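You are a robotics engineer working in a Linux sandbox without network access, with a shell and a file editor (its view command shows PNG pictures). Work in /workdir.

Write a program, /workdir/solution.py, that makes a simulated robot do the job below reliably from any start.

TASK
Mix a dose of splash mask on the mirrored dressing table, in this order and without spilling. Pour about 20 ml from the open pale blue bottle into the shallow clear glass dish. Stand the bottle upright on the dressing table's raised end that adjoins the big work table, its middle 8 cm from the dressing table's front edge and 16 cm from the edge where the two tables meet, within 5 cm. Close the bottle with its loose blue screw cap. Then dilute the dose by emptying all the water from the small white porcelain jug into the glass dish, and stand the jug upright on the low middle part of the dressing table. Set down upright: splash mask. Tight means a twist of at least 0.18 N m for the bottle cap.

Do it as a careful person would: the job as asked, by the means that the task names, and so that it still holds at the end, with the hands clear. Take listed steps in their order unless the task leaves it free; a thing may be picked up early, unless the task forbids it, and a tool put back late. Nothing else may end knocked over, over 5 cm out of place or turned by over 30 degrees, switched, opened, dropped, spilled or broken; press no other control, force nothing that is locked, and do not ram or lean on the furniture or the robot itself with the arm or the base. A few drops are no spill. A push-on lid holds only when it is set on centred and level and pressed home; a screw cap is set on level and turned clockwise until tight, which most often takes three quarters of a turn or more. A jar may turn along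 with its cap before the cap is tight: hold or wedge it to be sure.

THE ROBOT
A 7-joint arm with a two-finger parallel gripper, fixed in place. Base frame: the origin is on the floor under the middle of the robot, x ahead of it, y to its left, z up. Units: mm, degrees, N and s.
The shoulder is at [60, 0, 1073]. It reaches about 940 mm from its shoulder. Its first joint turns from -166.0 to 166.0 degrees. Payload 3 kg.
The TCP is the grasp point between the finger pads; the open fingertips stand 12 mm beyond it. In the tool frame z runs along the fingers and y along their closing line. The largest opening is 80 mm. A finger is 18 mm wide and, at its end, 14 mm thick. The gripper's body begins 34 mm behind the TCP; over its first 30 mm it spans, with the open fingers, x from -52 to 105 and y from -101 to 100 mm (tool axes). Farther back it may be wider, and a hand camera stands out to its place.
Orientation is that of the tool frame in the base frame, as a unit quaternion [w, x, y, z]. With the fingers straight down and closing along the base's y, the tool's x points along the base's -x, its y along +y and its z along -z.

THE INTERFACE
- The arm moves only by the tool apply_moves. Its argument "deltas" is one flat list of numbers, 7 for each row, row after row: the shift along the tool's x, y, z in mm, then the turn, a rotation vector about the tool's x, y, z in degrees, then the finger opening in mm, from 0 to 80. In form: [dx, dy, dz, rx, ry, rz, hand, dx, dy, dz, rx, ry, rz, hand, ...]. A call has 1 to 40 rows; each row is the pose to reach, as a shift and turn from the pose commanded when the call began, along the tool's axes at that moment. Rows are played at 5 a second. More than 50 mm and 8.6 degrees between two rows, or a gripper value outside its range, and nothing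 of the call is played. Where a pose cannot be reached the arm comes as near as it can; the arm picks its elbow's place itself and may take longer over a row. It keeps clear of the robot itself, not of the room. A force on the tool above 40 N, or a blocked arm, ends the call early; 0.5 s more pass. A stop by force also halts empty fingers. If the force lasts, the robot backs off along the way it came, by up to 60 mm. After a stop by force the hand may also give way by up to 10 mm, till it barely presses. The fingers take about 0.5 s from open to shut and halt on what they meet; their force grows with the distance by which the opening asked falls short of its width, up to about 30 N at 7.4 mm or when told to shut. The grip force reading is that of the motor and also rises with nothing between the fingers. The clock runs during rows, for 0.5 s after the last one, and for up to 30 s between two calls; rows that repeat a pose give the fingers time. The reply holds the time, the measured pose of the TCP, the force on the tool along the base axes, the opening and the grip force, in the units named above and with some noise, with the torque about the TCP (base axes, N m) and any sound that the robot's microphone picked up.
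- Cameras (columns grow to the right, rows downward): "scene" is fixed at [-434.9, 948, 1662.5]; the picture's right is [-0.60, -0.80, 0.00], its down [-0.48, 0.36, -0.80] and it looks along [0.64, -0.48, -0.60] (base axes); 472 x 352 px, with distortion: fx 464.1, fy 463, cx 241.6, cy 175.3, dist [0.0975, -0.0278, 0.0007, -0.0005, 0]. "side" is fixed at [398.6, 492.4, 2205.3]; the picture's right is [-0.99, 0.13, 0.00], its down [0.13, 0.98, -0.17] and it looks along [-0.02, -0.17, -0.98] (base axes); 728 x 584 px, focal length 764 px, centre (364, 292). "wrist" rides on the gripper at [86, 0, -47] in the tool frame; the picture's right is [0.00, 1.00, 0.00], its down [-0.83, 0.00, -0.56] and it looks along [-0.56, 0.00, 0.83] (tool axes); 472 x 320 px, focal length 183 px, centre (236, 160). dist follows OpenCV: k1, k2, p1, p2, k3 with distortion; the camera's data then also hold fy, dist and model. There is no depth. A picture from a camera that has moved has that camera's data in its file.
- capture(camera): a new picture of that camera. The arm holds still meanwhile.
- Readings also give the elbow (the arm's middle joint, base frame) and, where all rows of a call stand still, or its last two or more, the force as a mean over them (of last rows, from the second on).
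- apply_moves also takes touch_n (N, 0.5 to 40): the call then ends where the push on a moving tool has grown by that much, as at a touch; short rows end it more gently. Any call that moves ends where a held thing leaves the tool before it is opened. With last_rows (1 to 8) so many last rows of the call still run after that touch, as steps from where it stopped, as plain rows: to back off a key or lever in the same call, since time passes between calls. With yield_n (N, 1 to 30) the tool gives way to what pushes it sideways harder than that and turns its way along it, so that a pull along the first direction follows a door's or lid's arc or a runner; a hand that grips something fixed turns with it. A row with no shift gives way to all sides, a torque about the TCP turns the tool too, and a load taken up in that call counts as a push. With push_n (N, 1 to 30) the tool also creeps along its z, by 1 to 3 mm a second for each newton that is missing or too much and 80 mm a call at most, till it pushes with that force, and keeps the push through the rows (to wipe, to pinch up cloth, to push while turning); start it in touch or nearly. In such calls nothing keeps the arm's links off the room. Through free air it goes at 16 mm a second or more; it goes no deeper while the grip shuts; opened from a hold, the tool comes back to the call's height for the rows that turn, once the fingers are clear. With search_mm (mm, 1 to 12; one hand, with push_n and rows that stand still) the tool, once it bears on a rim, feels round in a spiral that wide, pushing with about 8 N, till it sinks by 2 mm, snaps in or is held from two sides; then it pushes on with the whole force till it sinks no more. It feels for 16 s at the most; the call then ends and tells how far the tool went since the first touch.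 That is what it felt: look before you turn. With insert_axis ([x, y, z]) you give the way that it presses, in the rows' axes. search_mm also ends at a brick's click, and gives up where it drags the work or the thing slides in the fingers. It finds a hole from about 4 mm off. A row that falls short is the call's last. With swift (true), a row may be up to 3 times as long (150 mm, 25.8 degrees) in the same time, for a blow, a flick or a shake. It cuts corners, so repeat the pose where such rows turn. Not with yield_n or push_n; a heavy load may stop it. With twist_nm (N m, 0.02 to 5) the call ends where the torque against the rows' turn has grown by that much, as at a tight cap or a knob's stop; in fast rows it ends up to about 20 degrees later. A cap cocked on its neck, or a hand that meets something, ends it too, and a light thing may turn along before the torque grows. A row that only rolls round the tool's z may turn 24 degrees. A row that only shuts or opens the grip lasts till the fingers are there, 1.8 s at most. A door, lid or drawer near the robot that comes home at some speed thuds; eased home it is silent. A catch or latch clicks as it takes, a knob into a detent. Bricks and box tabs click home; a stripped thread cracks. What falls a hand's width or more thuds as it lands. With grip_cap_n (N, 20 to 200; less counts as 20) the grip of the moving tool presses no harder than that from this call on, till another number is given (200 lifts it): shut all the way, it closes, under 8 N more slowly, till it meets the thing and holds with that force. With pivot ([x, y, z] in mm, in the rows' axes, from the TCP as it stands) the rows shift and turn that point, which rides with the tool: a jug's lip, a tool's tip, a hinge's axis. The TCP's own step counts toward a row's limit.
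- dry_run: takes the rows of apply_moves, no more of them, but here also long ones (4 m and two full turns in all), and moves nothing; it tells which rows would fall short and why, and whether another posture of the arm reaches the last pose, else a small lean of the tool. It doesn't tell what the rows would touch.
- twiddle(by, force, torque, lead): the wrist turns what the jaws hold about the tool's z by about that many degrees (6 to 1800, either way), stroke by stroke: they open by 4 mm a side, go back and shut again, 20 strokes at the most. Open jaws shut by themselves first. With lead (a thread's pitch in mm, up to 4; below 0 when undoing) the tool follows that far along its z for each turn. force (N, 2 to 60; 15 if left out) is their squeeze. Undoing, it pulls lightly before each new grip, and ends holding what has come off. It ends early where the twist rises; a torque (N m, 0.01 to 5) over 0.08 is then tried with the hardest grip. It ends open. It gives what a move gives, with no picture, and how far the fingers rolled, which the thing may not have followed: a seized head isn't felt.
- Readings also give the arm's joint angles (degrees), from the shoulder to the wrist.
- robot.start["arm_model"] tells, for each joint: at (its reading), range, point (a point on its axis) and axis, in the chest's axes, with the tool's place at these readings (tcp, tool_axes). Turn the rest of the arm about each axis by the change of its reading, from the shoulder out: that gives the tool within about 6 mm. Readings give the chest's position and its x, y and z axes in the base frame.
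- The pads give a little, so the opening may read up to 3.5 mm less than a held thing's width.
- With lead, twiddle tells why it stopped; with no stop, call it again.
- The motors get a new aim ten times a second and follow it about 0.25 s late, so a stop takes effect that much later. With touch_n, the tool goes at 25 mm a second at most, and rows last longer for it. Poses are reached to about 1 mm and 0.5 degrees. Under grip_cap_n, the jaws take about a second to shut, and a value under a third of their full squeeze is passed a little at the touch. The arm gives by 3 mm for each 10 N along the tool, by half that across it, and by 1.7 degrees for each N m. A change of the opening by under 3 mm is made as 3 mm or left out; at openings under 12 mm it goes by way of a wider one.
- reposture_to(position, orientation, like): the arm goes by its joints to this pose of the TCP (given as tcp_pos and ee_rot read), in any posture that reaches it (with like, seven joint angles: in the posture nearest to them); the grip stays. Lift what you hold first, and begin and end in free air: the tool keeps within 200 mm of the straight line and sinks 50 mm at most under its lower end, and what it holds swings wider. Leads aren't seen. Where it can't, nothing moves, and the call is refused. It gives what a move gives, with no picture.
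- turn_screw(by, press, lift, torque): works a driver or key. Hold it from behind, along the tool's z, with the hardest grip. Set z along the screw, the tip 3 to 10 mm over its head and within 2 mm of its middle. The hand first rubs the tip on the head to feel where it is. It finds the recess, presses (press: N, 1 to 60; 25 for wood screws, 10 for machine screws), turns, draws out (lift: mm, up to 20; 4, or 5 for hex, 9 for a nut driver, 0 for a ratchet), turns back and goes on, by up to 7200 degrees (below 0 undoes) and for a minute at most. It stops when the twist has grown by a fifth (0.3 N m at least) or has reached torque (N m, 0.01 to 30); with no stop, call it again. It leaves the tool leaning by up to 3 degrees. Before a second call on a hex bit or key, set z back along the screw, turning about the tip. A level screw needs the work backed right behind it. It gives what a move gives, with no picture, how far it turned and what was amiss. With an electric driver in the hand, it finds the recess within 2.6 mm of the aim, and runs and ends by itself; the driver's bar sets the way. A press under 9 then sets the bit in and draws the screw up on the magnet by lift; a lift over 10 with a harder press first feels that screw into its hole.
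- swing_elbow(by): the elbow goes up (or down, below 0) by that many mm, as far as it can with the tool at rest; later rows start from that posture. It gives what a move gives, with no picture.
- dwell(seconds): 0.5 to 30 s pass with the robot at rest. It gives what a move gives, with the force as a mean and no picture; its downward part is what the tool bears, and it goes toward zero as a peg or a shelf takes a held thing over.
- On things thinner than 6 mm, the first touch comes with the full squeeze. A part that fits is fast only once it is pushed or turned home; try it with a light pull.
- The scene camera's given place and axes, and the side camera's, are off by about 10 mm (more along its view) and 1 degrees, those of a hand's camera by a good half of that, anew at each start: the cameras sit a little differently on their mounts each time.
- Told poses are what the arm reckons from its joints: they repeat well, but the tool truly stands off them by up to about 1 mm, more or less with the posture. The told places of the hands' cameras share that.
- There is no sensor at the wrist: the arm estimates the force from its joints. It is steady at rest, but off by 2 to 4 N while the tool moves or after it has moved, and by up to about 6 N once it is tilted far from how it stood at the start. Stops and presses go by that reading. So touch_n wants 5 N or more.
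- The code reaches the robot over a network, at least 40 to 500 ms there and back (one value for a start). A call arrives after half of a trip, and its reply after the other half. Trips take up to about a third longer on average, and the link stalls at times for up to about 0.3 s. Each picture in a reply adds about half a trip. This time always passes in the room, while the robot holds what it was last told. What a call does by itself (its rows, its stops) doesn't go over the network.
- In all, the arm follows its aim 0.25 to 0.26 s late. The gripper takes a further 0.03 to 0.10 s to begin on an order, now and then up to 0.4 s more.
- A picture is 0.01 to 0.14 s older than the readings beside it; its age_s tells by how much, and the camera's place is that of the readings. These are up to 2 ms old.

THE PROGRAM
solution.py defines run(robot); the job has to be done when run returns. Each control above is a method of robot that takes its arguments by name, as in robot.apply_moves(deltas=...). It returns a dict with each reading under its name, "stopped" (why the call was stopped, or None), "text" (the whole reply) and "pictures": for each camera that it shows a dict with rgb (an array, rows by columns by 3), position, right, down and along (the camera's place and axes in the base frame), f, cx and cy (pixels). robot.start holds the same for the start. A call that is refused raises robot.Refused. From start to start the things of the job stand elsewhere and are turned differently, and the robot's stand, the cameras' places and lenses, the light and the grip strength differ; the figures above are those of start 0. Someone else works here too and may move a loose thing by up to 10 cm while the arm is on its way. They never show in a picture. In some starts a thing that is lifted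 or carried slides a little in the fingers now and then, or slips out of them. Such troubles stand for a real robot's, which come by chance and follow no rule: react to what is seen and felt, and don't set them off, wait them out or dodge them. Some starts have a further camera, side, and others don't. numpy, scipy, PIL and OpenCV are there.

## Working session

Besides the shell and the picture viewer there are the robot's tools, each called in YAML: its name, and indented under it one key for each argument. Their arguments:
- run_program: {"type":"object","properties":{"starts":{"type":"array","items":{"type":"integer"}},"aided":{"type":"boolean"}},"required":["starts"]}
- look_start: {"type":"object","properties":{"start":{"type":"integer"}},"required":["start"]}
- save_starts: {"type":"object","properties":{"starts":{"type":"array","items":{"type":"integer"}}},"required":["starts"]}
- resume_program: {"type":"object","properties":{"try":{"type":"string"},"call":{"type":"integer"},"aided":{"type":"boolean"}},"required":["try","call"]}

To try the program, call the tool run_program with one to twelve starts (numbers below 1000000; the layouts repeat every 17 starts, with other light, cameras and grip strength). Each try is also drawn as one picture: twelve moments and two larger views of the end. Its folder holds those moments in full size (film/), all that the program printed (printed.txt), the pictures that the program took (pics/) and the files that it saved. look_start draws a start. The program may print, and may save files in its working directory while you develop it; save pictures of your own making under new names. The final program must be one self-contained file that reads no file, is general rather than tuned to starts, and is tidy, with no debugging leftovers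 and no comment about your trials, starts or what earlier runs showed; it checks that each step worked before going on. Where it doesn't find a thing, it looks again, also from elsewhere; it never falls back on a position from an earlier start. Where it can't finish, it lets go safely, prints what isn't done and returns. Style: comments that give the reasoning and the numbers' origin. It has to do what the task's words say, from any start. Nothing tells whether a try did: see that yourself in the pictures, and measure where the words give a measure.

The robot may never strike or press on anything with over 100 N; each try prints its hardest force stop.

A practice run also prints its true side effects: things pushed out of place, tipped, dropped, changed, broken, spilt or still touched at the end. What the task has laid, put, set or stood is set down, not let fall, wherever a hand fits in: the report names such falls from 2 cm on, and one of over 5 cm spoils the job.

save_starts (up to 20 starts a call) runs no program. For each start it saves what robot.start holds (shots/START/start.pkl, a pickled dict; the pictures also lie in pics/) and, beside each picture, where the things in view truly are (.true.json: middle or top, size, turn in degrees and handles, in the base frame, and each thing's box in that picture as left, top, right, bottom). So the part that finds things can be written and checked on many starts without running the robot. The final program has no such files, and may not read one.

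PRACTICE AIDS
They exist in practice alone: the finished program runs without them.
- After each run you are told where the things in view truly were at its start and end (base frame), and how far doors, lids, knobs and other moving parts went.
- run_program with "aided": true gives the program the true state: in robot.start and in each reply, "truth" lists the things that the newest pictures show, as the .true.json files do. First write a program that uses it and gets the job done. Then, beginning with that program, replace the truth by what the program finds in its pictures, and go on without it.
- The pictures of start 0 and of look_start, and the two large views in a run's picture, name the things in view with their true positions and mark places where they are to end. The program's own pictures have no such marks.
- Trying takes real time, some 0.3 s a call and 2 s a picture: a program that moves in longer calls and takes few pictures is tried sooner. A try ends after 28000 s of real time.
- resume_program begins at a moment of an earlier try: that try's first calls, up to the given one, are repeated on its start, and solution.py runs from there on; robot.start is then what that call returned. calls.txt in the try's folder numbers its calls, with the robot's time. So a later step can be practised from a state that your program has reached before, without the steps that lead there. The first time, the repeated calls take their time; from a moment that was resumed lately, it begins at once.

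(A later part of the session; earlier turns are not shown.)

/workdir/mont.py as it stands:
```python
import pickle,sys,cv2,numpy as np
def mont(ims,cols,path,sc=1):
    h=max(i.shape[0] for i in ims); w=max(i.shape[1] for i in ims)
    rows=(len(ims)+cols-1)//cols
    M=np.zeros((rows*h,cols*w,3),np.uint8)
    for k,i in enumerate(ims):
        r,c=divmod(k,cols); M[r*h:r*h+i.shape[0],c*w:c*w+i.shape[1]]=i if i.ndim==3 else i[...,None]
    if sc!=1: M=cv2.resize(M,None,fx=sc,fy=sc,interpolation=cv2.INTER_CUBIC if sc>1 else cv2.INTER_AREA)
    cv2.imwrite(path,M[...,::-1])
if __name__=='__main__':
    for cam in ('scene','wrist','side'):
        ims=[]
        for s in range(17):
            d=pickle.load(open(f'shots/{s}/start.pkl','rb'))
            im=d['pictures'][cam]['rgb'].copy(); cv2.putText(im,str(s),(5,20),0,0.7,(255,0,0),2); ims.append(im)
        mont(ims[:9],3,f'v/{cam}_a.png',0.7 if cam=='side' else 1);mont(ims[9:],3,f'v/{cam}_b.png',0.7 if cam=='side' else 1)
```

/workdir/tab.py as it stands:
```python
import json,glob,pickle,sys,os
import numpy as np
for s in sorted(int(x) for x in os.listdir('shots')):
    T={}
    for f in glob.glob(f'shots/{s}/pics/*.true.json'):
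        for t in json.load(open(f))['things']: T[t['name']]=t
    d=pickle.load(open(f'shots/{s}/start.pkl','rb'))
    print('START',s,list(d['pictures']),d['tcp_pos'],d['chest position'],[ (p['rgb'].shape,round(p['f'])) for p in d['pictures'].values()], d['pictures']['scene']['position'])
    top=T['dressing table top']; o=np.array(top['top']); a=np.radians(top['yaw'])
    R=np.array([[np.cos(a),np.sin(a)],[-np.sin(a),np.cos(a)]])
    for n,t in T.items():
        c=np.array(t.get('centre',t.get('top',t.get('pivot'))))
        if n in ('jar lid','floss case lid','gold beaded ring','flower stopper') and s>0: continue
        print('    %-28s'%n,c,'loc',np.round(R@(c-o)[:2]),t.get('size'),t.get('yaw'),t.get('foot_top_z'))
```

View /workdir/v/scene_a.png

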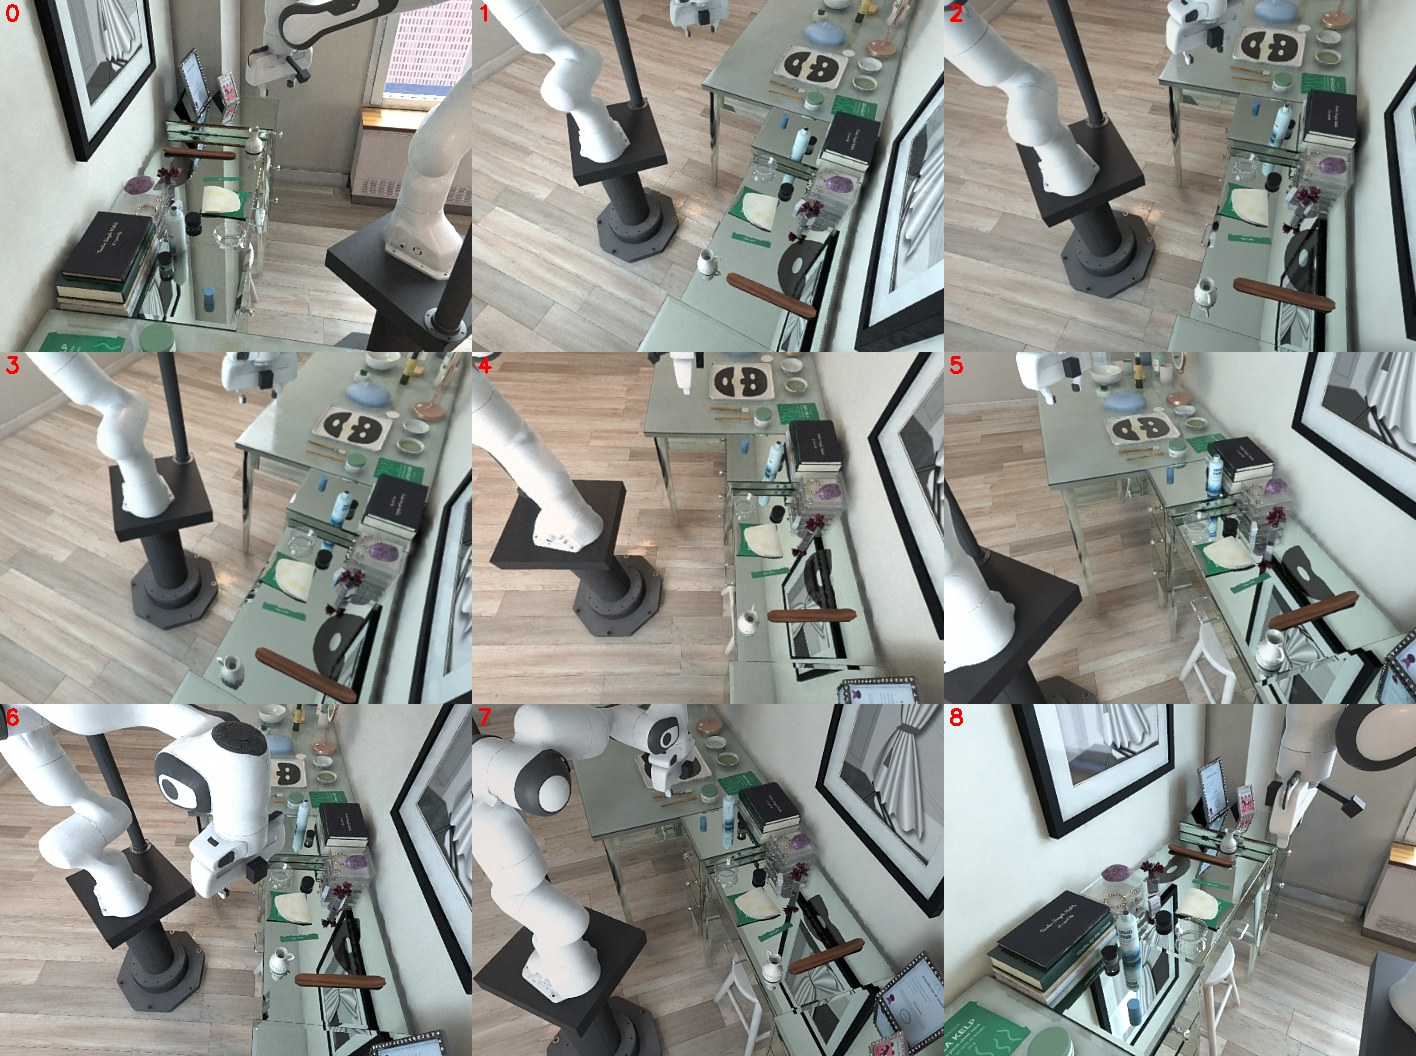

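View /workdir/v/wrist_a.png

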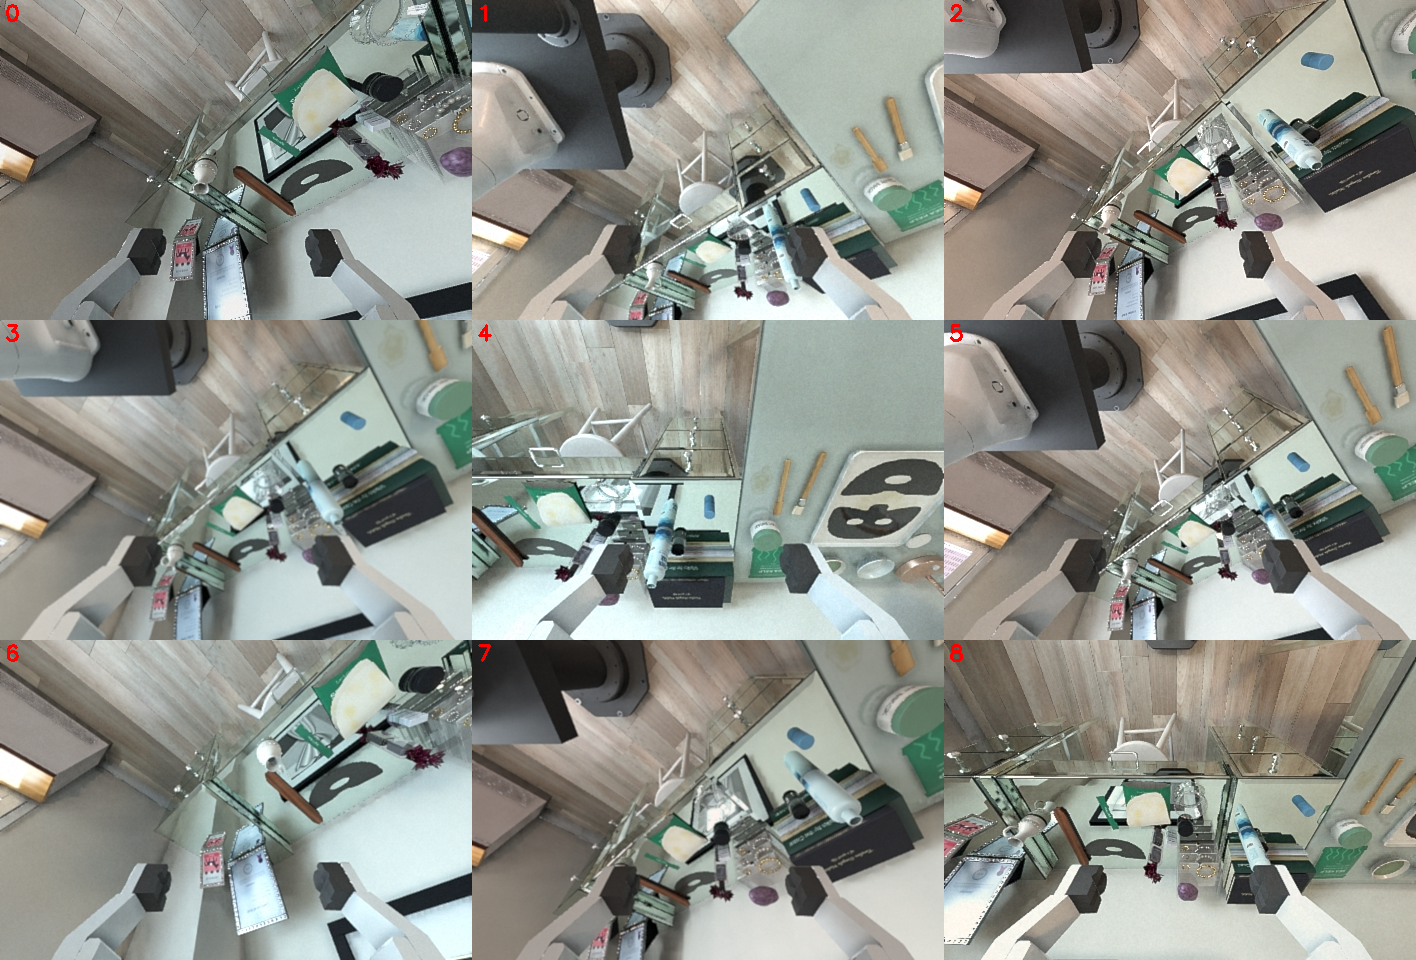

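View /workdir/v/side_a.png

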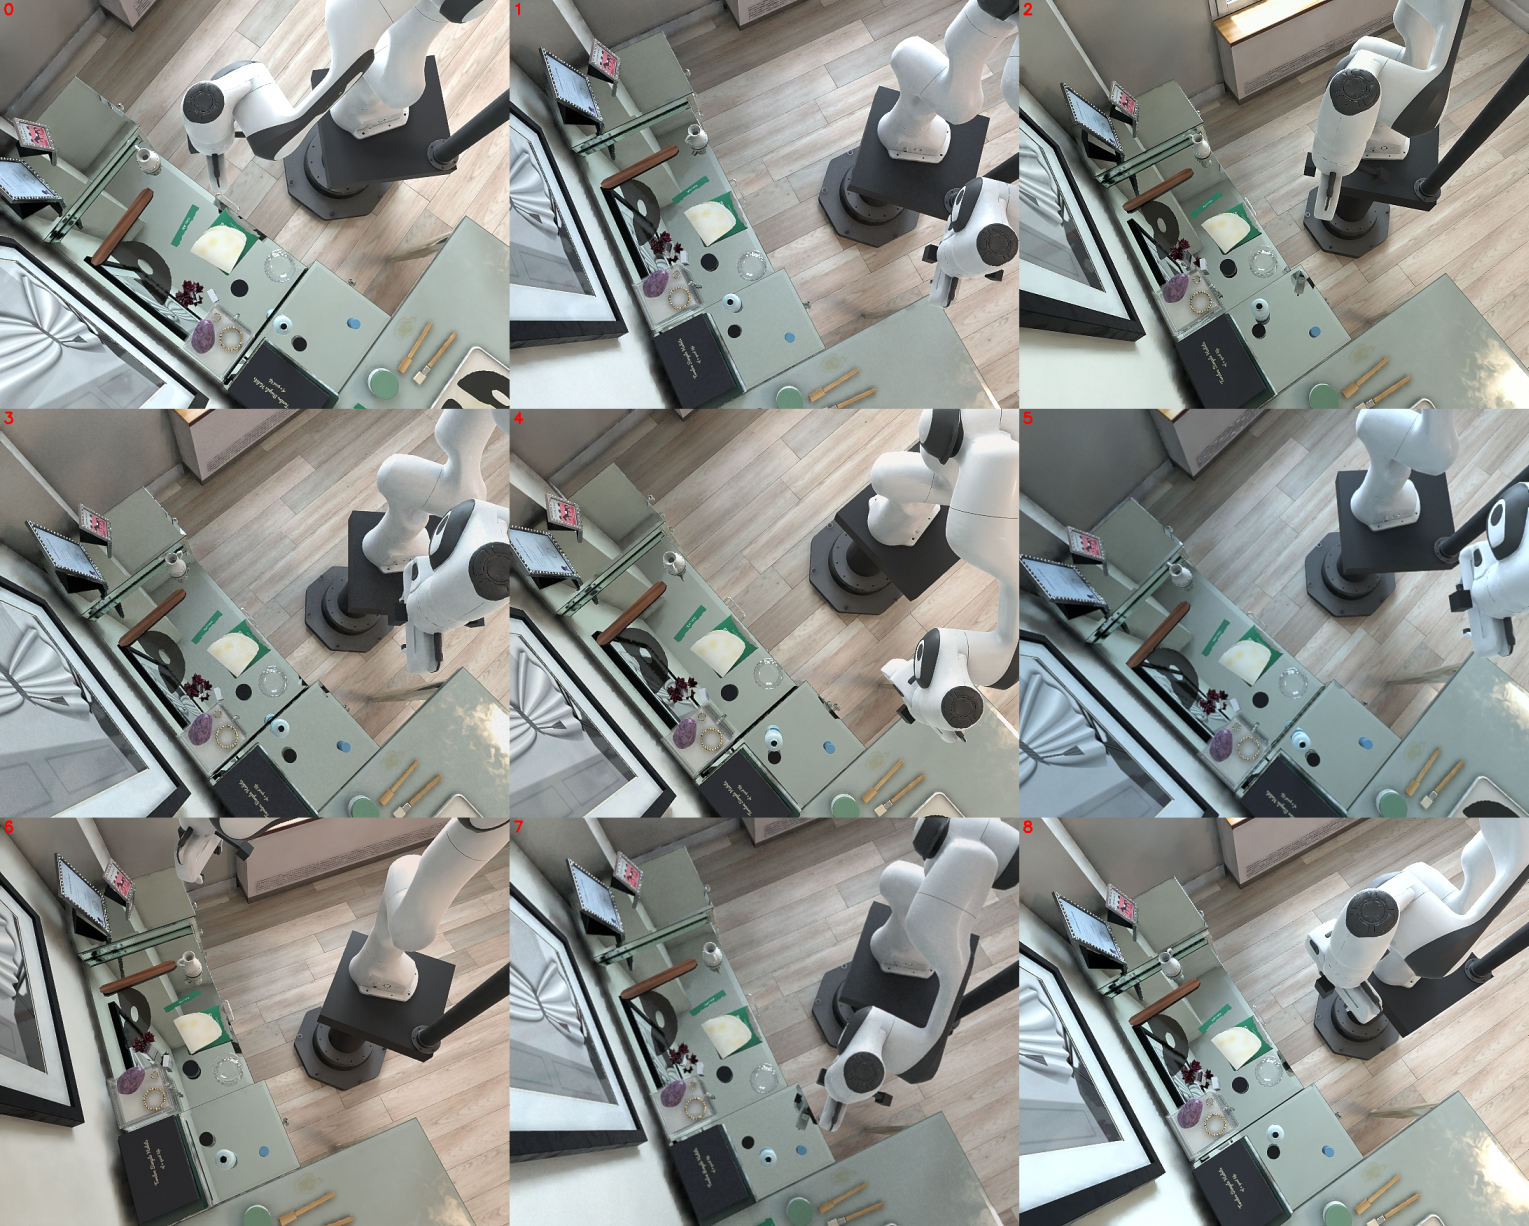

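save_starts:
  starts: [17,18,19,20,21,22,23,24,25,26,27,28,29,30,31,32,33,1000,50001,777777]

```text
shots/17: start.pkl, pics/000_scene.true.json, pics/000_wrist.true.json, pics/000_side.true.json
shots/18: start.pkl, pics/000_scene.true.json, pics/000_wrist.true.json, pics/000_side.true.json
shots/19: start.pkl, pics/000_scene.true.json, pics/000_wrist.true.json, pics/000_side.true.json
shots/20: start.pkl, pics/000_scene.true.json, pics/000_wrist.true.json, pics/000_side.true.json
shots/21: start.pkl, pics/000_scene.true.json, pics/000_wrist.true.json, pics/000_side.true.json
shots/22: start.pkl, pics/000_scene.true.json, pics/000_wrist.true.json, pics/000_side.true.json
shots/23: start.pkl, pics/000_scene.true.json, pics/000_wrist.true.json, pics/000_side.true.json
shots/24: start.pkl, pics/000_scene.true.json, pics/000_wrist.true.json, pics/000_side.true.json
shots/25: start.pkl, pics/000_scene.true.json, pics/000_wrist.true.json, pics/000_side.true.json
shots/26: start.pkl, pics/000_scene.true.json, pics/000_wrist.true.json, pics/000_side.true.json
shots/27: start.pkl, pics/000_scene.true.json, pics/000_wrist.true.json, pics/000_side.true.json
shots/28: start.pkl, pics/000_scene.true.json, pics/000_wrist.true.json, pics/000_side.true.json
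shots/29: start.pkl, pics/000_scene.true.json, pics/000_wrist.true.json, pics/000_side.true.json
shots/30: start.pkl, pics/000_scene.true.json, pics/000_wrist.true.json, pics/000_side.true.json
shots/31: start.pkl, pics/000_scene.true.json, pics/000_wrist.true.json, pics/000_side.true.json
shots/32: start.pkl, pics/000_scene.true.json, pics/000_wrist.true.json, pics/000_side.true.json
shots/33: start.pkl, pics/000_scene.true.json, pics/000_wrist.true.json, pics/000_side.true.json
shots/1000: start.pkl, pics/000_scene.true.json, pics/000_wrist.true.json, pics/000_side.true.json
shots/50001: start.pkl, pics/000_scene.true.json, pics/000_wrist.true.json, pics/000_side.true.json
shots/777777: start.pkl, pics/000_scene.true.json, pics/000_wrist.true.json, pics/000_side.true.json
```

look_start:
  start: 4

```text
clock: 0.0
tcp_pos: [434.3, 344.2, 1079.2]
ee_rot: [0.0, 0.001, 1.0, 0.0]
force: [0.0, 0.0, 0.0]
ft_torque: [0.0, 0.0, 0.0]
opening: 80.0
grasp_force: 0.0
joint angles: [42.2, -6.9, 0.4, 125.4, 0.1, 61.5, 42.6]
elbow: [92.1, 30.1, 1397.1]
chest position: [-0.0, 0.1, 1073.1]
chest axes: [[1.0, -0.0004, 0.0], [0.0004, 1.0, 0.0], [0.0, 0.0, 1.0]]
pictures: runs/003_start4/pics/000_scene.png, runs/003_start4/pics/000_wrist.png, runs/003_start4/pics/000_side.png
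```

```bash
cd /workdir; python3 tab.py | grep -E "START|splash|crystal|jug|table top|cap" | sed -n '/START 17/,$p' | cut -c1-170
```

```text
START 17 ['scene', 'wrist', 'side'] [141.8, 505.9, 1068.3] [0.1, 0.0, 1072.9] [((352, 472, 3), 331), ((320, 472, 3), 183), ((584, 728, 3), 487)] [ 889.9   14.4 1659.7]
    splash mask bottle           [354. 571. 867.] loc [   6. -334.] [44.0, 44.0, 134.0] 102.0 [800.0, 934.0]
    crystal dish                 [334. 422. 770.] loc [ 125. -243.] [88.0, 86.0, 31.0] 141.0 [754.0, 785.0]
    small porcelain jug          [662.  83. 795.] loc [133. 229.] [71.0, 60.0, 82.0] 124.0 [754.0, 836.0]
    dressing table top           [594. 339. 754.] loc [0. 0.] [320.0, 560.0] -135.0 None
    bottle cap                   [170. 594. 815.] loc [ 120. -480.] [25.0, 25.0, 30.0] -135.0 [800.0, 830.0]
    dressing table top left drawer [254. 604. 689.] loc [  53. -428.] None None None
START 18 ['scene', 'wrist', 'side'] [146.9, 387.0, 1104.5] [0.0, 0.1, 1073.1] [((352, 472, 3), 295), ((320, 472, 3), 183), ((584, 728, 3), 499)] [ 789.  -121.3 1538. ]
    splash mask bottle           [379. 663. 867.] loc [  23. -330.] [44.0, 44.0, 134.0] -135.0 [800.0, 934.0]
    crystal dish                 [367. 544. 770.] loc [ 116. -255.] [88.0, 86.0, 31.0] -62.0 [754.0, 785.0]
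    small porcelain jug          [650. 233. 795.] loc [136. 165.] [71.0, 60.0, 82.0] -114.0 [754.0, 836.0]
    dressing table top           [629. 446. 754.] loc [0. 0.] [320.0, 560.0] -135.0 None
    bottle cap                   [205. 700. 815.] loc [ 120. -479.] [25.0, 25.0, 30.0] -135.0 [800.0, 830.0]
START 19 ['scene', 'wrist', 'side'] [260.0, 463.0, 1071.7] [-0.1, 0.0, 1073.3] [((352, 472, 3), 382), ((320, 472, 3), 183), ((584, 728, 3), 721)] [-398.3  323.2 1452. ]
    splash mask bottle           [286. 683. 867.] loc [  25. -361.] [44.0, 44.0, 134.0] -105.0 [800.0, 934.0]
    crystal dish                 [318. 530. 770.] loc [ 111. -230.] [88.0, 86.0, 31.0] -135.0 [754.0, 785.0]
    small porcelain jug          [623. 188. 795.] loc [137. 228.] [71.0, 60.0, 82.0] 161.0 [754.0, 836.0]
    dressing table top           [559. 446. 754.] loc [0. 0.] [320.0, 560.0] -135.0 None
    bottle cap                   [134. 700. 815.] loc [ 121. -480.] [25.0, 25.0, 30.0] -135.0 [800.0, 830.0]
START 20 ['scene', 'wrist', 'side'] [-55.6, 490.5, 1138.9] [0.0, -0.0, 1073.0] [((352, 472, 3), 348), ((320, 472, 3), 183), ((584, 728, 3), 713)] [-165.5  928.9 1491.4]
    splash mask bottle           [385. 591. 867.] loc [  20. -325.] [44.0, 44.0, 134.0] 107.0 [800.0, 934.0]
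    crystal dish                 [402. 466. 770.] loc [  96. -225.] [88.0, 86.0, 31.0] 38.0 [754.0, 785.0]
    small porcelain jug          [728. 123. 795.] loc [108. 248.] [71.0, 60.0, 82.0] 52.0 [754.0, 836.0]
    dressing table top           [629. 375. 754.] loc [0. 0.] [320.0, 560.0] -135.0 None
    bottle cap                   [205. 629. 815.] loc [ 120. -479.] [25.0, 25.0, 30.0] -135.0 [800.0, 830.0]
START 21 ['scene', 'wrist', 'side'] [490.7, 69.2, 1093.9] [0.0, -0.1, 1072.8] [((352, 472, 3), 306), ((320, 472, 3), 183), ((584, 728, 3), 757)] [ 458.3 -485.  1686.5]
    splash mask bottle           [735. 230. 867.] loc [  25. -360.] [44.0, 44.0, 134.0] -150.0 [800.0, 934.0]
    crystal dish                 [632.  94. 770.] loc [ 128. -224.] [88.0, 86.0, 31.0] -158.0 [754.0, 785.0]
    small porcelain jug          [ 629. -320.  795.] loc [131. 190.] [71.0, 60.0, 82.0] -108.0 [754.0, 836.0]
    dressing table top           [ 760. -130.  754.] loc [0. 0.] [320.0, 560.0] 180.0 None
    bottle cap                   [640. 350. 815.] loc [ 120. -480.] [25.0, 25.0, 30.0] 180.0 [800.0, 830.0]
START 22 ['scene', 'wrist', 'side'] [-50.4, 506.2, 1100.6] [-0.1, 0.1, 1073.0] [((352, 472, 3), 332), ((320, 472, 3), 183), ((584, 728, 3), 507)] [-197.6 1019.4 1383.5]
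    splash mask bottle           [348. 716. 867.] loc [   8. -340.] [44.0, 44.0, 134.0] 55.0 [800.0, 934.0]
    crystal dish                 [353. 566. 770.] loc [ 110. -231.] [88.0, 86.0, 31.0] -135.0 [754.0, 785.0]
    small porcelain jug          [685. 223. 795.] loc [118. 247.] [71.0, 60.0, 82.0] 134.0 [754.0, 836.0]
    dressing table top           [594. 481. 754.] loc [0. 0.] [320.0, 560.0] -135.0 None
    bottle cap                   [170. 735. 815.] loc [ 120. -479.] [25.0, 25.0, 30.0] -135.0 [800.0, 830.0]
START 23 ['scene', 'wrist', 'side'] [36.7, 380.4, 1093.0] [0.0, -0.1, 1073.2] [((352, 472, 3), 302), ((320, 472, 3), 183), ((584, 728, 3), 700)] [ 621.4 -281.6 1463.5]
    splash mask bottle           [247. 720. 867.] loc [  26. -465.] [44.0, 44.0, 134.0] -138.0 [800.0, 934.0]
    crystal dish                 [353. 495. 770.] loc [ 110. -231.] [88.0, 86.0, 31.0] -135.0 [754.0, 785.0]
    small porcelain jug          [605. 237. 795.] loc [115. 130.] [71.0, 60.0, 82.0] -135.0 [754.0, 836.0]
    dressing table top           [594. 410. 754.] loc [0. 0.] [320.0, 560.0] -135.0 None
    bottle cap                   [170. 665. 815.] loc [ 120. -480.] [25.0, 25.0, 30.0] -135.0 [800.0, 830.0]
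START 24 ['scene', 'wrist', 'side'] [105.9, 483.3, 1118.8] [-0.1, -0.1, 1073.1] [((352, 472, 3), 370), ((320, 472, 3), 183), ((584, 728, 3), 685)] [-379.5  323.8 1391.8]
    splash mask bottle           [217. 749. 867.] loc [  28. -456.] [44.0, 44.0, 134.0] 121.0 [800.0, 934.0]
    crystal dish                 [300. 545. 770.] loc [ 113. -253.] [88.0, 86.0, 31.0] 123.0 [754.0, 785.0]
    small porcelain jug          [580. 245. 795.] loc [127. 157.] [71.0, 60.0, 82.0] -41.0 [754.0, 836.0]
    dressing table top           [559. 446. 754.] loc [0. 0.] [320.0, 560.0] -135.0 None
    bottle cap                   [134. 700. 815.] loc [ 121. -480.] [25.0, 25.0, 30.0] -135.0 [800.0, 830.0]
START 25 ['scene', 'wrist', 'side'] [393.9, 233.4, 1122.5] [-0.2, 0.0, 1073.0] [((352, 472, 3), 339), ((320, 472, 3), 183), ((584, 728, 3), 472)] [ 198.9 -620.6 1466.6]
    splash mask bottle           [685. 230. 867.] loc [  25. -360.] [44.0, 44.0, 134.0] -150.0 [800.0, 934.0]
    crystal dish                 [605.  72. 770.] loc [ 105. -202.] [88.0, 86.0, 31.0] -92.0 [754.0, 785.0]
    small porcelain jug          [ 684. -393.  795.] loc [ 26. 263.] [71.0, 60.0, 82.0] 39.0 [754.0, 836.0]
    dressing table top           [ 710. -130.  754.] loc [0. 0.] [320.0, 560.0] 180.0 None
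    bottle cap                   [590. 350. 815.] loc [ 120. -480.] [25.0, 25.0, 30.0] 180.0 [800.0, 830.0]
START 26 ['scene', 'wrist', 'side'] [67.7, 543.8, 1073.9] [-0.0, -0.1, 1072.8] [((352, 472, 3), 398), ((320, 472, 3), 183), ((584, 728, 3), 687)] [ 797.5 -319.5 1867.7]
    splash mask bottle           [235. 727. 867.] loc [  30. -478.] [44.0, 44.0, 134.0] -136.0 [800.0, 934.0]
    crystal dish                 [354. 495. 770.] loc [ 110. -230.] [88.0, 86.0, 31.0] -135.0 [754.0, 785.0]
    small porcelain jug          [609. 215. 795.] loc [127. 148.] [71.0, 60.0, 82.0] 128.0 [754.0, 836.0]
    dressing table top           [594. 410. 754.] loc [0. 0.] [320.0, 560.0] -135.0 None
    bottle cap                   [170. 665. 815.] loc [ 120. -480.] [25.0, 25.0, 30.0] -135.0 [800.0, 830.0]
    dressing table top left drawer [254. 675. 689.] loc [  53. -428.] None None None
START 27 ['scene', 'wrist', 'side'] [111.7, 380.1, 1115.6] [-0.2, 0.1, 1072.9] [((352, 472, 3), 293), ((320, 472, 3), 183), ((584, 728, 3), 708)] [ 689.6  -73.1 1636.5]
    splash mask bottle           [322. 647. 867.] loc [  25. -360.] [44.0, 44.0, 134.0] -105.0 [800.0, 934.0]
    crystal dish                 [353. 495. 770.] loc [ 110. -231.] [88.0, 86.0, 31.0] -135.0 [754.0, 785.0]
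    small porcelain jug          [611. 214. 795.] loc [127. 151.] [71.0, 60.0, 82.0] 140.0 [754.0, 836.0]
    dressing table top           [594. 410. 754.] loc [0. 0.] [320.0, 560.0] -135.0 None
    bottle cap                   [170. 665. 815.] loc [ 120. -480.] [25.0, 25.0, 30.0] -135.0 [800.0, 830.0]
START 28 ['scene', 'wrist', 'side'] [398.0, 98.0, 1069.1] [0.2, 0.0, 1073.1] [((352, 472, 3), 464), ((320, 472, 3), 183), ((584, 728, 3), 570)] [-560.1  377.7 1662.4]
    splash mask bottle           [357. 683. 867.] loc [  24. -361.] [44.0, 44.0, 134.0] -105.0 [800.0, 934.0]
    crystal dish                 [384. 514. 770.] loc [ 124. -222.] [88.0, 86.0, 31.0] 60.0 [754.0, 785.0]
    small porcelain jug          [689. 374. 795.] loc [ 8. 93.] [71.0, 60.0, 82.0] 58.0 [754.0, 836.0]
    dressing table top           [629. 445. 754.] loc [0. 0.] [320.0, 560.0] -135.0 None
START 29 ['scene', 'wrist', 'side'] [224.7, 442.5, 1135.2] [0.0, -0.2, 1072.8] [((352, 472, 3), 317), ((320, 472, 3), 183), ((584, 728, 3), 488)] [ 937.2  -25.  1538.4]
    splash mask bottle           [322. 647. 867.] loc [  25. -360.] [44.0, 44.0, 134.0] -105.0 [800.0, 934.0]
    crystal dish                 [361. 492. 770.] loc [ 107. -223.] [88.0, 86.0, 31.0] -124.0 [754.0, 785.0]
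    small porcelain jug          [642. 184. 795.] loc [126. 194.] [71.0, 60.0, 82.0] 137.0 [754.0, 836.0]
    dressing table top           [594. 410. 754.] loc [0. 0.] [320.0, 560.0] -135.0 None
    bottle cap                   [170. 665. 815.] loc [ 120. -480.] [25.0, 25.0, 30.0] -135.0 [800.0, 830.0]
START 30 ['scene', 'wrist', 'side'] [309.9, 439.1, 1087.6] [-0.0, 0.1, 1072.9] [((352, 472, 3), 312), ((320, 472, 3), 183), ((584, 728, 3), 507)] [ 840.3 -209.2 1510.9]
    splash mask bottle           [393. 647. 867.] loc [  25. -360.] [44.0, 44.0, 134.0] -105.0 [800.0, 934.0]
    crystal dish                 [414. 485. 770.] loc [ 124. -231.] [88.0, 86.0, 31.0] -81.0 [754.0, 785.0]
    small porcelain jug          [739. 158. 795.] loc [126. 231.] [71.0, 60.0, 82.0] 49.0 [754.0, 836.0]
    dressing table top           [665. 410. 754.] loc [0. 0.] [320.0, 560.0] -135.0 None
    bottle cap                   [240. 665. 815.] loc [ 120. -481.] [25.0, 25.0, 30.0] -135.0 [800.0, 830.0]
START 31 ['scene', 'wrist', 'side'] [534.2, 47.6, 1100.1] [-0.1, 0.1, 1073.2] [((352, 472, 3), 309), ((320, 472, 3), 183), ((584, 728, 3), 531)] [ 442.9 -656.3 1540.8]
    splash mask bottle           [651. 202. 867.] loc [   9. -332.] [44.0, 44.0, 134.0] 12.0 [800.0, 934.0]
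    crystal dish                 [537.  96. 770.] loc [ 123. -226.] [88.0, 86.0, 31.0] -79.0 [754.0, 785.0]
    small porcelain jug          [ 524. -240.  795.] loc [136. 110.] [71.0, 60.0, 82.0] -6.0 [754.0, 836.0]
    dressing table top           [ 660. -130.  754.] loc [0. 0.] [320.0, 560.0] -180.0 None
START 32 ['scene', 'wrist', 'side'] [-56.4, 442.1, 1064.3] [-0.1, -0.0, 1073.0] [((352, 472, 3), 342), ((320, 472, 3), 183), ((584, 728, 3), 575)] [ -43.7  988.4 1450.1]
    splash mask bottle           [322. 577. 867.] loc [  25. -360.] [44.0, 44.0, 134.0] -105.0 [800.0, 934.0]
    crystal dish                 [379. 407. 770.] loc [ 105. -199.] [88.0, 86.0, 31.0] 141.0 [754.0, 785.0]
    small porcelain jug          [605. 167. 795.] loc [115. 130.] [71.0, 60.0, 82.0] -135.0 [754.0, 836.0]
    dressing table top           [594. 340. 754.] loc [0. 0.] [320.0, 560.0] -135.0 None
    bottle cap                   [170. 594. 815.] loc [ 120. -479.] [25.0, 25.0, 30.0] -135.0 [800.0, 830.0]
START 33 ['scene', 'wrist', 'side'] [-5.3, 408.4, 1132.9] [0.1, -0.0, 1073.0] [((352, 472, 3), 412), ((320, 472, 3), 183), ((584, 728, 3), 726)] [ 847.7 -302.2 1427.8]
    splash mask bottle           [281. 706. 867.] loc [  12. -480.] [44.0, 44.0, 134.0] 153.0 [800.0, 934.0]
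    crystal dish                 [358. 468. 770.] loc [ 126. -257.] [88.0, 86.0, 31.0] 107.0 [754.0, 785.0]
    small porcelain jug          [640. 202. 795.] loc [115. 130.] [71.0, 60.0, 82.0] -135.0 [754.0, 836.0]
    dressing table top           [629. 375. 754.] loc [0. 0.] [320.0, 560.0] -135.0 None
    bottle cap                   [205. 629. 815.] loc [ 120. -479.] [25.0, 25.0, 30.0] -135.0 [800.0, 830.0]
START 1000 ['scene', 'wrist', 'side'] [291.1, 388.2, 1127.4] [-0.1, -0.1, 1073.1] [((352, 472, 3), 356), ((320, 472, 3), 183), ((584, 728, 3), 802)] [ 401.4  760.6 1457.7
    splash mask bottle           [651. 202. 867.] loc [   9. -332.] [44.0, 44.0, 134.0] 12.0 [800.0, 934.0]
    crystal dish                 [537.  96. 770.] loc [ 123. -226.] [88.0, 86.0, 31.0] -79.0 [754.0, 785.0]
    small porcelain jug          [ 524. -241.  795.] loc [136. 111.] [71.0, 60.0, 82.0] -6.0 [754.0, 836.0]
    dressing table top           [ 660. -130.  754.] loc [0. 0.] [320.0, 560.0] 180.0 None
    bottle cap                   [540. 350. 815.] loc [ 120. -480.] [25.0, 25.0, 30.0] 180.0 [800.0, 830.0]
START 50001 ['scene', 'wrist', 'side'] [426.1, 352.1, 1121.2] [0.1, -0.1, 1073.1] [((352, 472, 3), 464), ((320, 472, 3), 183), ((584, 728, 3), 515)] [ 664.3 1065.3 1609.5
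    splash mask bottle           [735. 230. 867.] loc [  25. -360.] [44.0, 44.0, 134.0] -150.0 [800.0, 934.0]
    crystal dish                 [632.  94. 770.] loc [ 128. -224.] [88.0, 86.0, 31.0] -158.0 [754.0, 785.0]
    small porcelain jug          [ 629. -320.  795.] loc [131. 190.] [71.0, 60.0, 82.0] -108.0 [754.0, 836.0]
    dressing table top           [ 760. -130.  754.] loc [0. 0.] [320.0, 560.0] 180.0 None
    bottle cap                   [640. 350. 815.] loc [ 120. -480.] [25.0, 25.0, 30.0] 180.0 [800.0, 830.0]
START 777777 ['scene', 'wrist', 'side'] [365.0, 101.2, 1092.5] [0.0, 0.1, 1073.0] [((352, 472, 3), 464), ((320, 472, 3), 183), ((584, 728, 3), 694)] [-545.2  439.6 1721.5
    splash mask bottle           [322. 647. 867.] loc [  25. -360.] [44.0, 44.0, 134.0] -105.0 [800.0, 934.0]
    crystal dish                 [354. 495. 770.] loc [ 110. -230.] [88.0, 86.0, 31.0] -135.0 [754.0, 785.0]
    small porcelain jug          [611. 214. 795.] loc [127. 151.] [71.0, 60.0, 82.0] 140.0 [754.0, 836.0]
    dressing table top           [594. 410. 754.] loc [0. 0.] [320.0, 560.0] -135.0 None
```

View /workdir/runs/003_start4/pics/000_side.png

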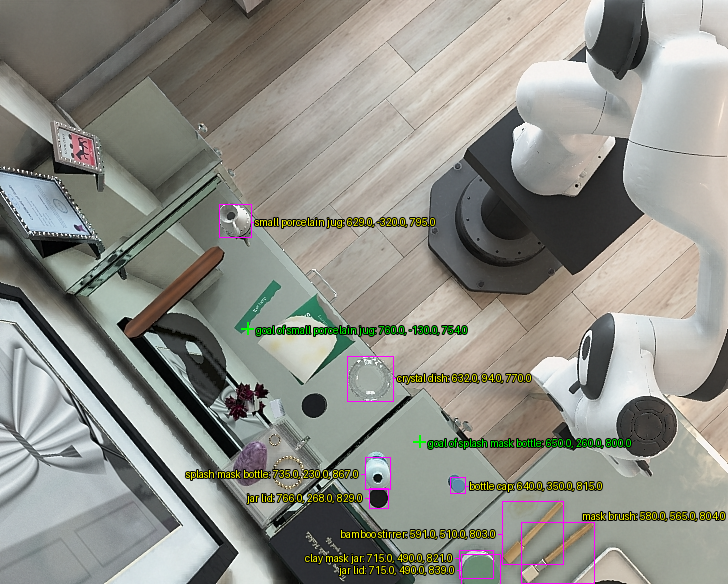

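```bash
cd /workdir; cat > lib0.py <<'E'
import numpy as np, pickle, cv2, time
from scipy.spatial.transform import Rotation as Rot
def quatR(q): return Rot.from_quat([q[1],q[2],q[3],q[0]]).as_matrix()
def Rquat(R):
    q=Rot.from_matrix(R).as_quat(); return [float(q[3]),float(q[0]),float(q[1]),float(q[2])]
def rv(v): return Rot.from_rotvec(np.asarray(v,float),degrees=True).as_matrix()
class Arm:
    def __init__(s,robot):
        s.robot=robot; s.last=robot.start; s.p=np.array(s.last['tcp_pos']); s.R=quatR(s.last['ee_rot']); s.hand=80.; s.log=[]
    def rec(s,r):
        s.last=r; s.log.append(r); return r
    def sync(s):
        s.p=np.array(s.last['tcp_pos']); s.R=quatR(s.last['ee_rot'])
    def rows(s,poses,hand=None,**kw):
        if hand is not None: s.hand=hand
        for i in range(0,len(poses),40):
            d=[]
            for p,R in poses[i:i+40]:
                d+=list(s.R.T@(p-s.p))+list(Rot.from_matrix(s.R.T@R).as_rotvec(degrees=True))+[s.hand]
            r=s.rec(s.robot.apply_moves(deltas=[float(x) for x in d],**kw))
            s.p,s.R=p,R
            if r['stopped']: print('STOP',r['stopped']); s.sync(); break
        return r
    def line(s,p,R,mm=40,deg=8,p0=None,R0=None):
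        p0=s.p if p0 is None else p0; R0=s.R if R0 is None else R0
        w=Rot.from_matrix(R0.T@R).as_rotvec(degrees=True)
        n=int(max(1,np.ceil(np.linalg.norm(p-p0)/mm),np.ceil(np.linalg.norm(w)/deg)))
        return [(p0+(p-p0)*k/n,R0@rv(w*k/n)) for k in range(1,n+1)]
    def go(s,p,R=None,hand=None,mm=40,deg=8,**kw):
        R=s.R if R is None else R
        r=s.rows(s.line(np.asarray(p,float),R,mm,deg),hand,**kw)
        e=np.linalg.norm(np.array(r['tcp_pos'])-p)
        if e>3: print('short',round(e,1),r['text'])
        return r
    def cap(s,c='wrist'):
        return s.rec(s.robot.capture(camera=c))
def truth(r):
    return {t['name']:t for t in r.get('truth',[])}
E
cat > e1.py <<'E'
def run(robot):
    a=Arm(robot); T=truth(robot.start)
    print(list(T)); print([m for m in dir(robot) if not m.startswith('_')])
    top=T['dressing table top']; o=np.array(top['top']); o[2]=0; TR=rv([0,0,top['yaw']])
    def W(x,y,z): return o+TR@np.array([x,y,z])
    def look(target,dist,az,el):
        # camera at target + dist*(dir); az 0 = from the front
        d=TR@np.array([np.cos(np.radians(az))*np.cos(np.radians(el)),np.sin(np.radians(az))*np.cos(np.radians(el)),np.sin(np.radians(el))])
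        R=TR@rv([0,0,az])@np.diag([1,-1,-1])@rv([0,-(90-el)+34,0])
        p=np.array(target)+dist*d-R@np.array([86,0,-47])
        r=a.go(p,R); print(r['text'],list(r['pictures']))
        r=a.cap(); return r
    for y in (200,0,-200,-400):
        a.go(W(150,y,1080),TR@np.diag([1,-1,-1])); r=a.cap(); print(r['text'])
    b=T['splash mask bottle']['centre']; j=T['small porcelain jug']['centre']; d=T['crystal dish']['centre']
    look(W(120,-480,815),170,0,60)
    look(b,210,0,50)
    a.go(a.p+[0,0,80])
    look(d,200,0,70)
    look(d,150,0,56)
    a.go(a.p+[0,0,100])
    look(j,170,0,85)
    look(j,160,0,56)
    look(j,160,0,35)
    look(j,160,-40,35)
    look(j,160,40,35)
    pickle.dump(a.log,open('log.pkl','wb'))
E
cat lib0.py e1.py > solution.py
```

```text
(no output)
```

run_program:
  starts: [4]
  aided: true

```text
start 4: the program ran to its end; ended at 36 s after 28 calls; force stops 0; side effects: none; picture: runs/004_start4/film.png
truly, at the start (base frame, mm): splash mask bottle middle [735.0, 230.0, 867.0], turned -150.0 degrees; crystal dish middle [632.0, 94.0, 770.0], turned -158.0 degrees; dressing table book end top [650.0, 300.0, 800.0], turned 180.0 degrees; small porcelain jug middle [629.0, -320.0, 795.0], turned -108.0 degrees; dressing table top top [760.0, -130.0, 754.0], turned 180.0 degrees; bottle cap middle [640.0, 350.0, 815.0], turned 180.0 degrees; bamboo stirrer middle [591.0, 510.0, 803.0], turned 3.0 degrees; mask brush middle [580.0, 565.0, 804.0], turned -4.0 degrees; jar lid middle [715.0, 490.0, 839.0], turned -90.0 degrees; clay mask jar middle [715.0, 490.0, 821.0], turned -90.0 degrees; jar lid middle [766.0, 268.0, 829.0], turned -90.0 degrees; small glass jar middle [766.0, 268.0, 816.0], turned -90.0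 degrees
truly, at the end (base frame, mm): splash mask bottle middle [735.0, 230.0, 867.0], turned -150.0 degrees; crystal dish middle [632.0, 94.0, 770.0], turned -158.0 degrees; dressing table book end top [650.0, 300.0, 800.0], turned 180.0 degrees; small porcelain jug middle [629.0, -320.0, 795.0], turned -108.0 degrees; dressing table top top [760.0, -130.0, 754.0], turned 180.0 degrees; torn-off sachet strip middle [707.0, -164.0, 754.0], its own corners [[754.0, -144.0, 754.0], [649.0, -162.0, 754.0], [647.0, -185.0, 754.0], [770.0, -163.0, 754.0]], 100% lying open; wooden incense holder middle [812.0, -297.0, 763.0], turned -177.0 degrees; dressing table top right drawer middle [707.0, -547.0, 689.0], slid to 0.0 (shut 0.0, open 273.0); small picture frame middle [783.0, -623.0, 856.0], turned -121.0 degrees; dressing table wide drawer middle [719.0, -127.0, 662.0], slid to 0.0 (shut 0.0, open 257.0); torn mask sachet middle [670.0, -45.0, 758.0], its own corners [[740.0, -110.0, 757.0], [744.0, 15.0, 757.0], [603.0, 19.0, 760.0], [597.0, -105.0, 759.0]], 100% lying open; used backing paper middle [694.0, -49.0, 763.0], its own corners [[631.0, -7.0, 764.0], [645.0, -5.0, 764.0], [683.0, -101.0, 765.0], [668.0, -103.0, 761.0]], 58% lying open; lower mask half middle [861.0, -179.0, 755.0], its own corners [[825.0, -121.0, 755.0], [814.0, -228.0, 755.0], [889.0, -289.0, 755.0], [912.0, -77.0, 755.0]], 100% lying open; certificate frame middle [899.0, -547.0, 903.0], turned -96.0 degrees; flower stopper middle [841.0, -34.0, 851.0], turned -128.0 degrees; perfume bottle middle [844.0, -33.0, 795.0], turned -128.0 degrees
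truly, parts that move: floss case lid turns from 0 (shut) to 115 (open) degrees: -0 at the start, -0 to -0 on the way, -0 at the end; jewelry box top drawer slides from 0 (shut) to 95 (open) mm: 0 at the start, 0 to 0 on the way, 0 at the end; book cover turns from 0 (shut) to 175 (open) degrees: -0 at the start, -0 to -0 on the way, -0 at the end; dressing table top left drawer slides from 0 (shut) to 273 (open) mm: 0 at the start, 0 to 0 on the way, 0 at the end; dressing table wide drawer slides from 0 (shut) to 257 (open) mm: 0 at the start, 0 to 0 on the way, 0 at the end; dressing table top right drawer slides from 0 (shut) to 273 (open) mm: 0 at the start, 0 to 0 on the way, 0 at the end
 [634.3, 94.8, 847.3]
ee_rot: [-0.002, 0.0, 1.0, 0.002]
force: [1.3, 0.1, 1.0]
ft_torque: [0.12, 0.38, 0.09]
opening: 80.0
grasp_force: 0.1
joint angles: [28.5, 26.6, -19.0, 120.0, 14.8, 35.8, -0.8]
elbow: [257.9, 77.1, 1320.9]
joints allow a turn about the tool's z of: [150.0, -250.0]
chest position: [-0.0, 0.1, 1073.1]
chest axes: [[1.0, 0.0, 0.0], [0.0, 1.0, 0.0], [0.0, 0.0, 1.0]] []
clock: 26.7
tcp_pos: [667.4, -319.6, 881.2]
ee_rot: [-0.25, -0.001, 0.968, 0.001]
force: [2.2, 0.1, -0.5]
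ft_torque: [-0.19, 0.48, 0.07]
opening: 80.0
grasp_force: 0.1
joint angles: [-10.4, 60.6, -26.4, 54.6, 9.0, 94.2, -30.9]
elbow: [359.9, -92.1, 1164.1]
joints allow a turn about the tool's z of: [160.0, -190.0]
chest position: [0.1, -0.0, 1073.1]
chest axes: [[1.0, -0.0002, -0.0001], [0.0002, 1.0, 0.0], [0.0001, 0.0, 1.0]] []
clock: 29.1
tcp_pos: [626.6, -319.6, 881.1]
ee_rot: [0.0, 0.0, 1.0, -0.002]
force: [1.3, 0.0, 0.6]
ft_torque: [0.03, 0.32, 0.01]
opening: 80.0
grasp_force: 0.0
joint angles: [-4.8, 34.2, -27.1, 103.7, 20.4, 46.9, -42.1]
elbow: [294.0, -58.0, 1293.2]
joints allow a turn about the tool's z of: [180.0, -210.0]
chest position: [-0.0, 0.1, 1073.1]
chest axes: [[1.0, 0.0, 0.0], [0.0, 1.0, 0.0], [0.0, 0.0, 1.0]] []
clock: 30.6
tcp_pos: [595.9, -320.1, 874.5]
ee_rot: [0.183, -0.002, 0.983, -0.002]
force: [1.1, -0.2, 1.8]
ft_torque: [0.29, 0.48, 0.05]
opening: 80.0
grasp_force: 0.1
joint angles: [-17.3, 25.2, -12.5, 120.9, 45.2, 21.2, -68.8]
elbow: [253.1, -79.0, 1324.9]
joints allow a turn about the tool's z of: [200.0, -210.0]
chest position: [-0.0, 0.1, 1073.1]
chest axes: [[1.0, 0.0, 0.0], [0.0, 1.0, 0.0], [0.0, 0.0, 1.0]] []
clock: 32.6
tcp_pos: [603.9, -297.3, 873.7]
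ee_rot: [0.173, 0.338, 0.923, -0.062]
force: [0.6, 0.3, 0.3]
ft_torque: [-0.12, 0.26, 0.13]
opening: 80.0
grasp_force: 0.1
joint angles: [8.4, 29.4, -33.1, 124.2, 38.1, 13.0, -14.2]
elbow: [279.9, -12.9, 1314.1]
joints allow a turn about the tool's z of: [150.0, -270.0]
chest position: [-0.0, 0.1, 1073.1]
chest axes: [[1.0, 0.0001, 0.0], [-0.0001, 1.0, 0.0], [0.0, 0.0, 1.0]] []
clock: 35.5
tcp_pos: [603.8, -341.2, 874.4]
ee_rot: [0.17, -0.338, 0.923, 0.062]
force: [1.0, 0.0, 0.8]
ft_torque: [0.16, 0.33, 0.07]
opening: 80.0
grasp_force: 0.0
joint angles: [-29.6, 29.7, -6.2, 108.9, 36.2, 41.9, -102.5]
elbow: [254.1, -120.2, 1307.0]
joints allow a turn about the tool's z of: [230.0, -160.0]
chest position: [-0.0, 0.1, 1073.1]
chest axes: [[1.0, 0.0, 0.0], [0.0, 1.0, 0.0], [0.0, 0.0, 1.0]] []
```

```bash
cd /workdir; ls runs/004_start4 runs/004_start4/pics; head -5 runs/004_start4/printed.txt; cat runs/004_start4/calls.txt | head -8; python3 -c "
import cv2,glob
from mont import mont
f=sorted(glob.glob('runs/004_start4/pics/*wrist.png'))
ims=[cv2.imread(x)[...,::-1] for x in f]
print(len(ims))
mont(ims[-13:-7],2,'v/a.png',1.6);mont(ims[-7:-1],2,'v/b.png',1.6)"
```

```text
runs/004_start4:
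calls.txt
film
film.png
log.pkl
pics
printed.txt
solution.py

runs/004_start4/pics:
000_scene.json
000_scene.png
000_side.json
000_side.png
000_wrist.json
000_wrist.png
002_wrist.json
002_wrist.png
005_wrist.json
005_wrist.png
007_wrist.json
007_wrist.png
010_wrist.json
010_wrist.png
012_wrist.json
012_wrist.png
015_wrist.json
015_wrist.png
018_wrist.json
018_wrist.png
020_wrist.json
020_wrist.png
024_wrist.json
024_wrist.png
027_wrist.json
027_wrist.png
029_wrist.json
029_wrist.png
031_wrist.json
031_wrist.png
034_wrist.json
034_wrist.png
['splash mask bottle', 'crystal dish', 'dressing table book end', 'small porcelain jug', 'dressing table top', 'bottle cap', 'bamboo stirrer', 'mask brush', 'jar lid', 'clay mask jar', 'small glass jar']
['Refused', 'start']
taken
taken
taken
1 5.0 s apply_moves
2 5.1 s capture
3 7.8 s apply_moves
4 8.0 s capture
5 10.0 s apply_moves
6 10.2 s capture
7 12.1 s apply_moves
8 12.2 s capture
14
```

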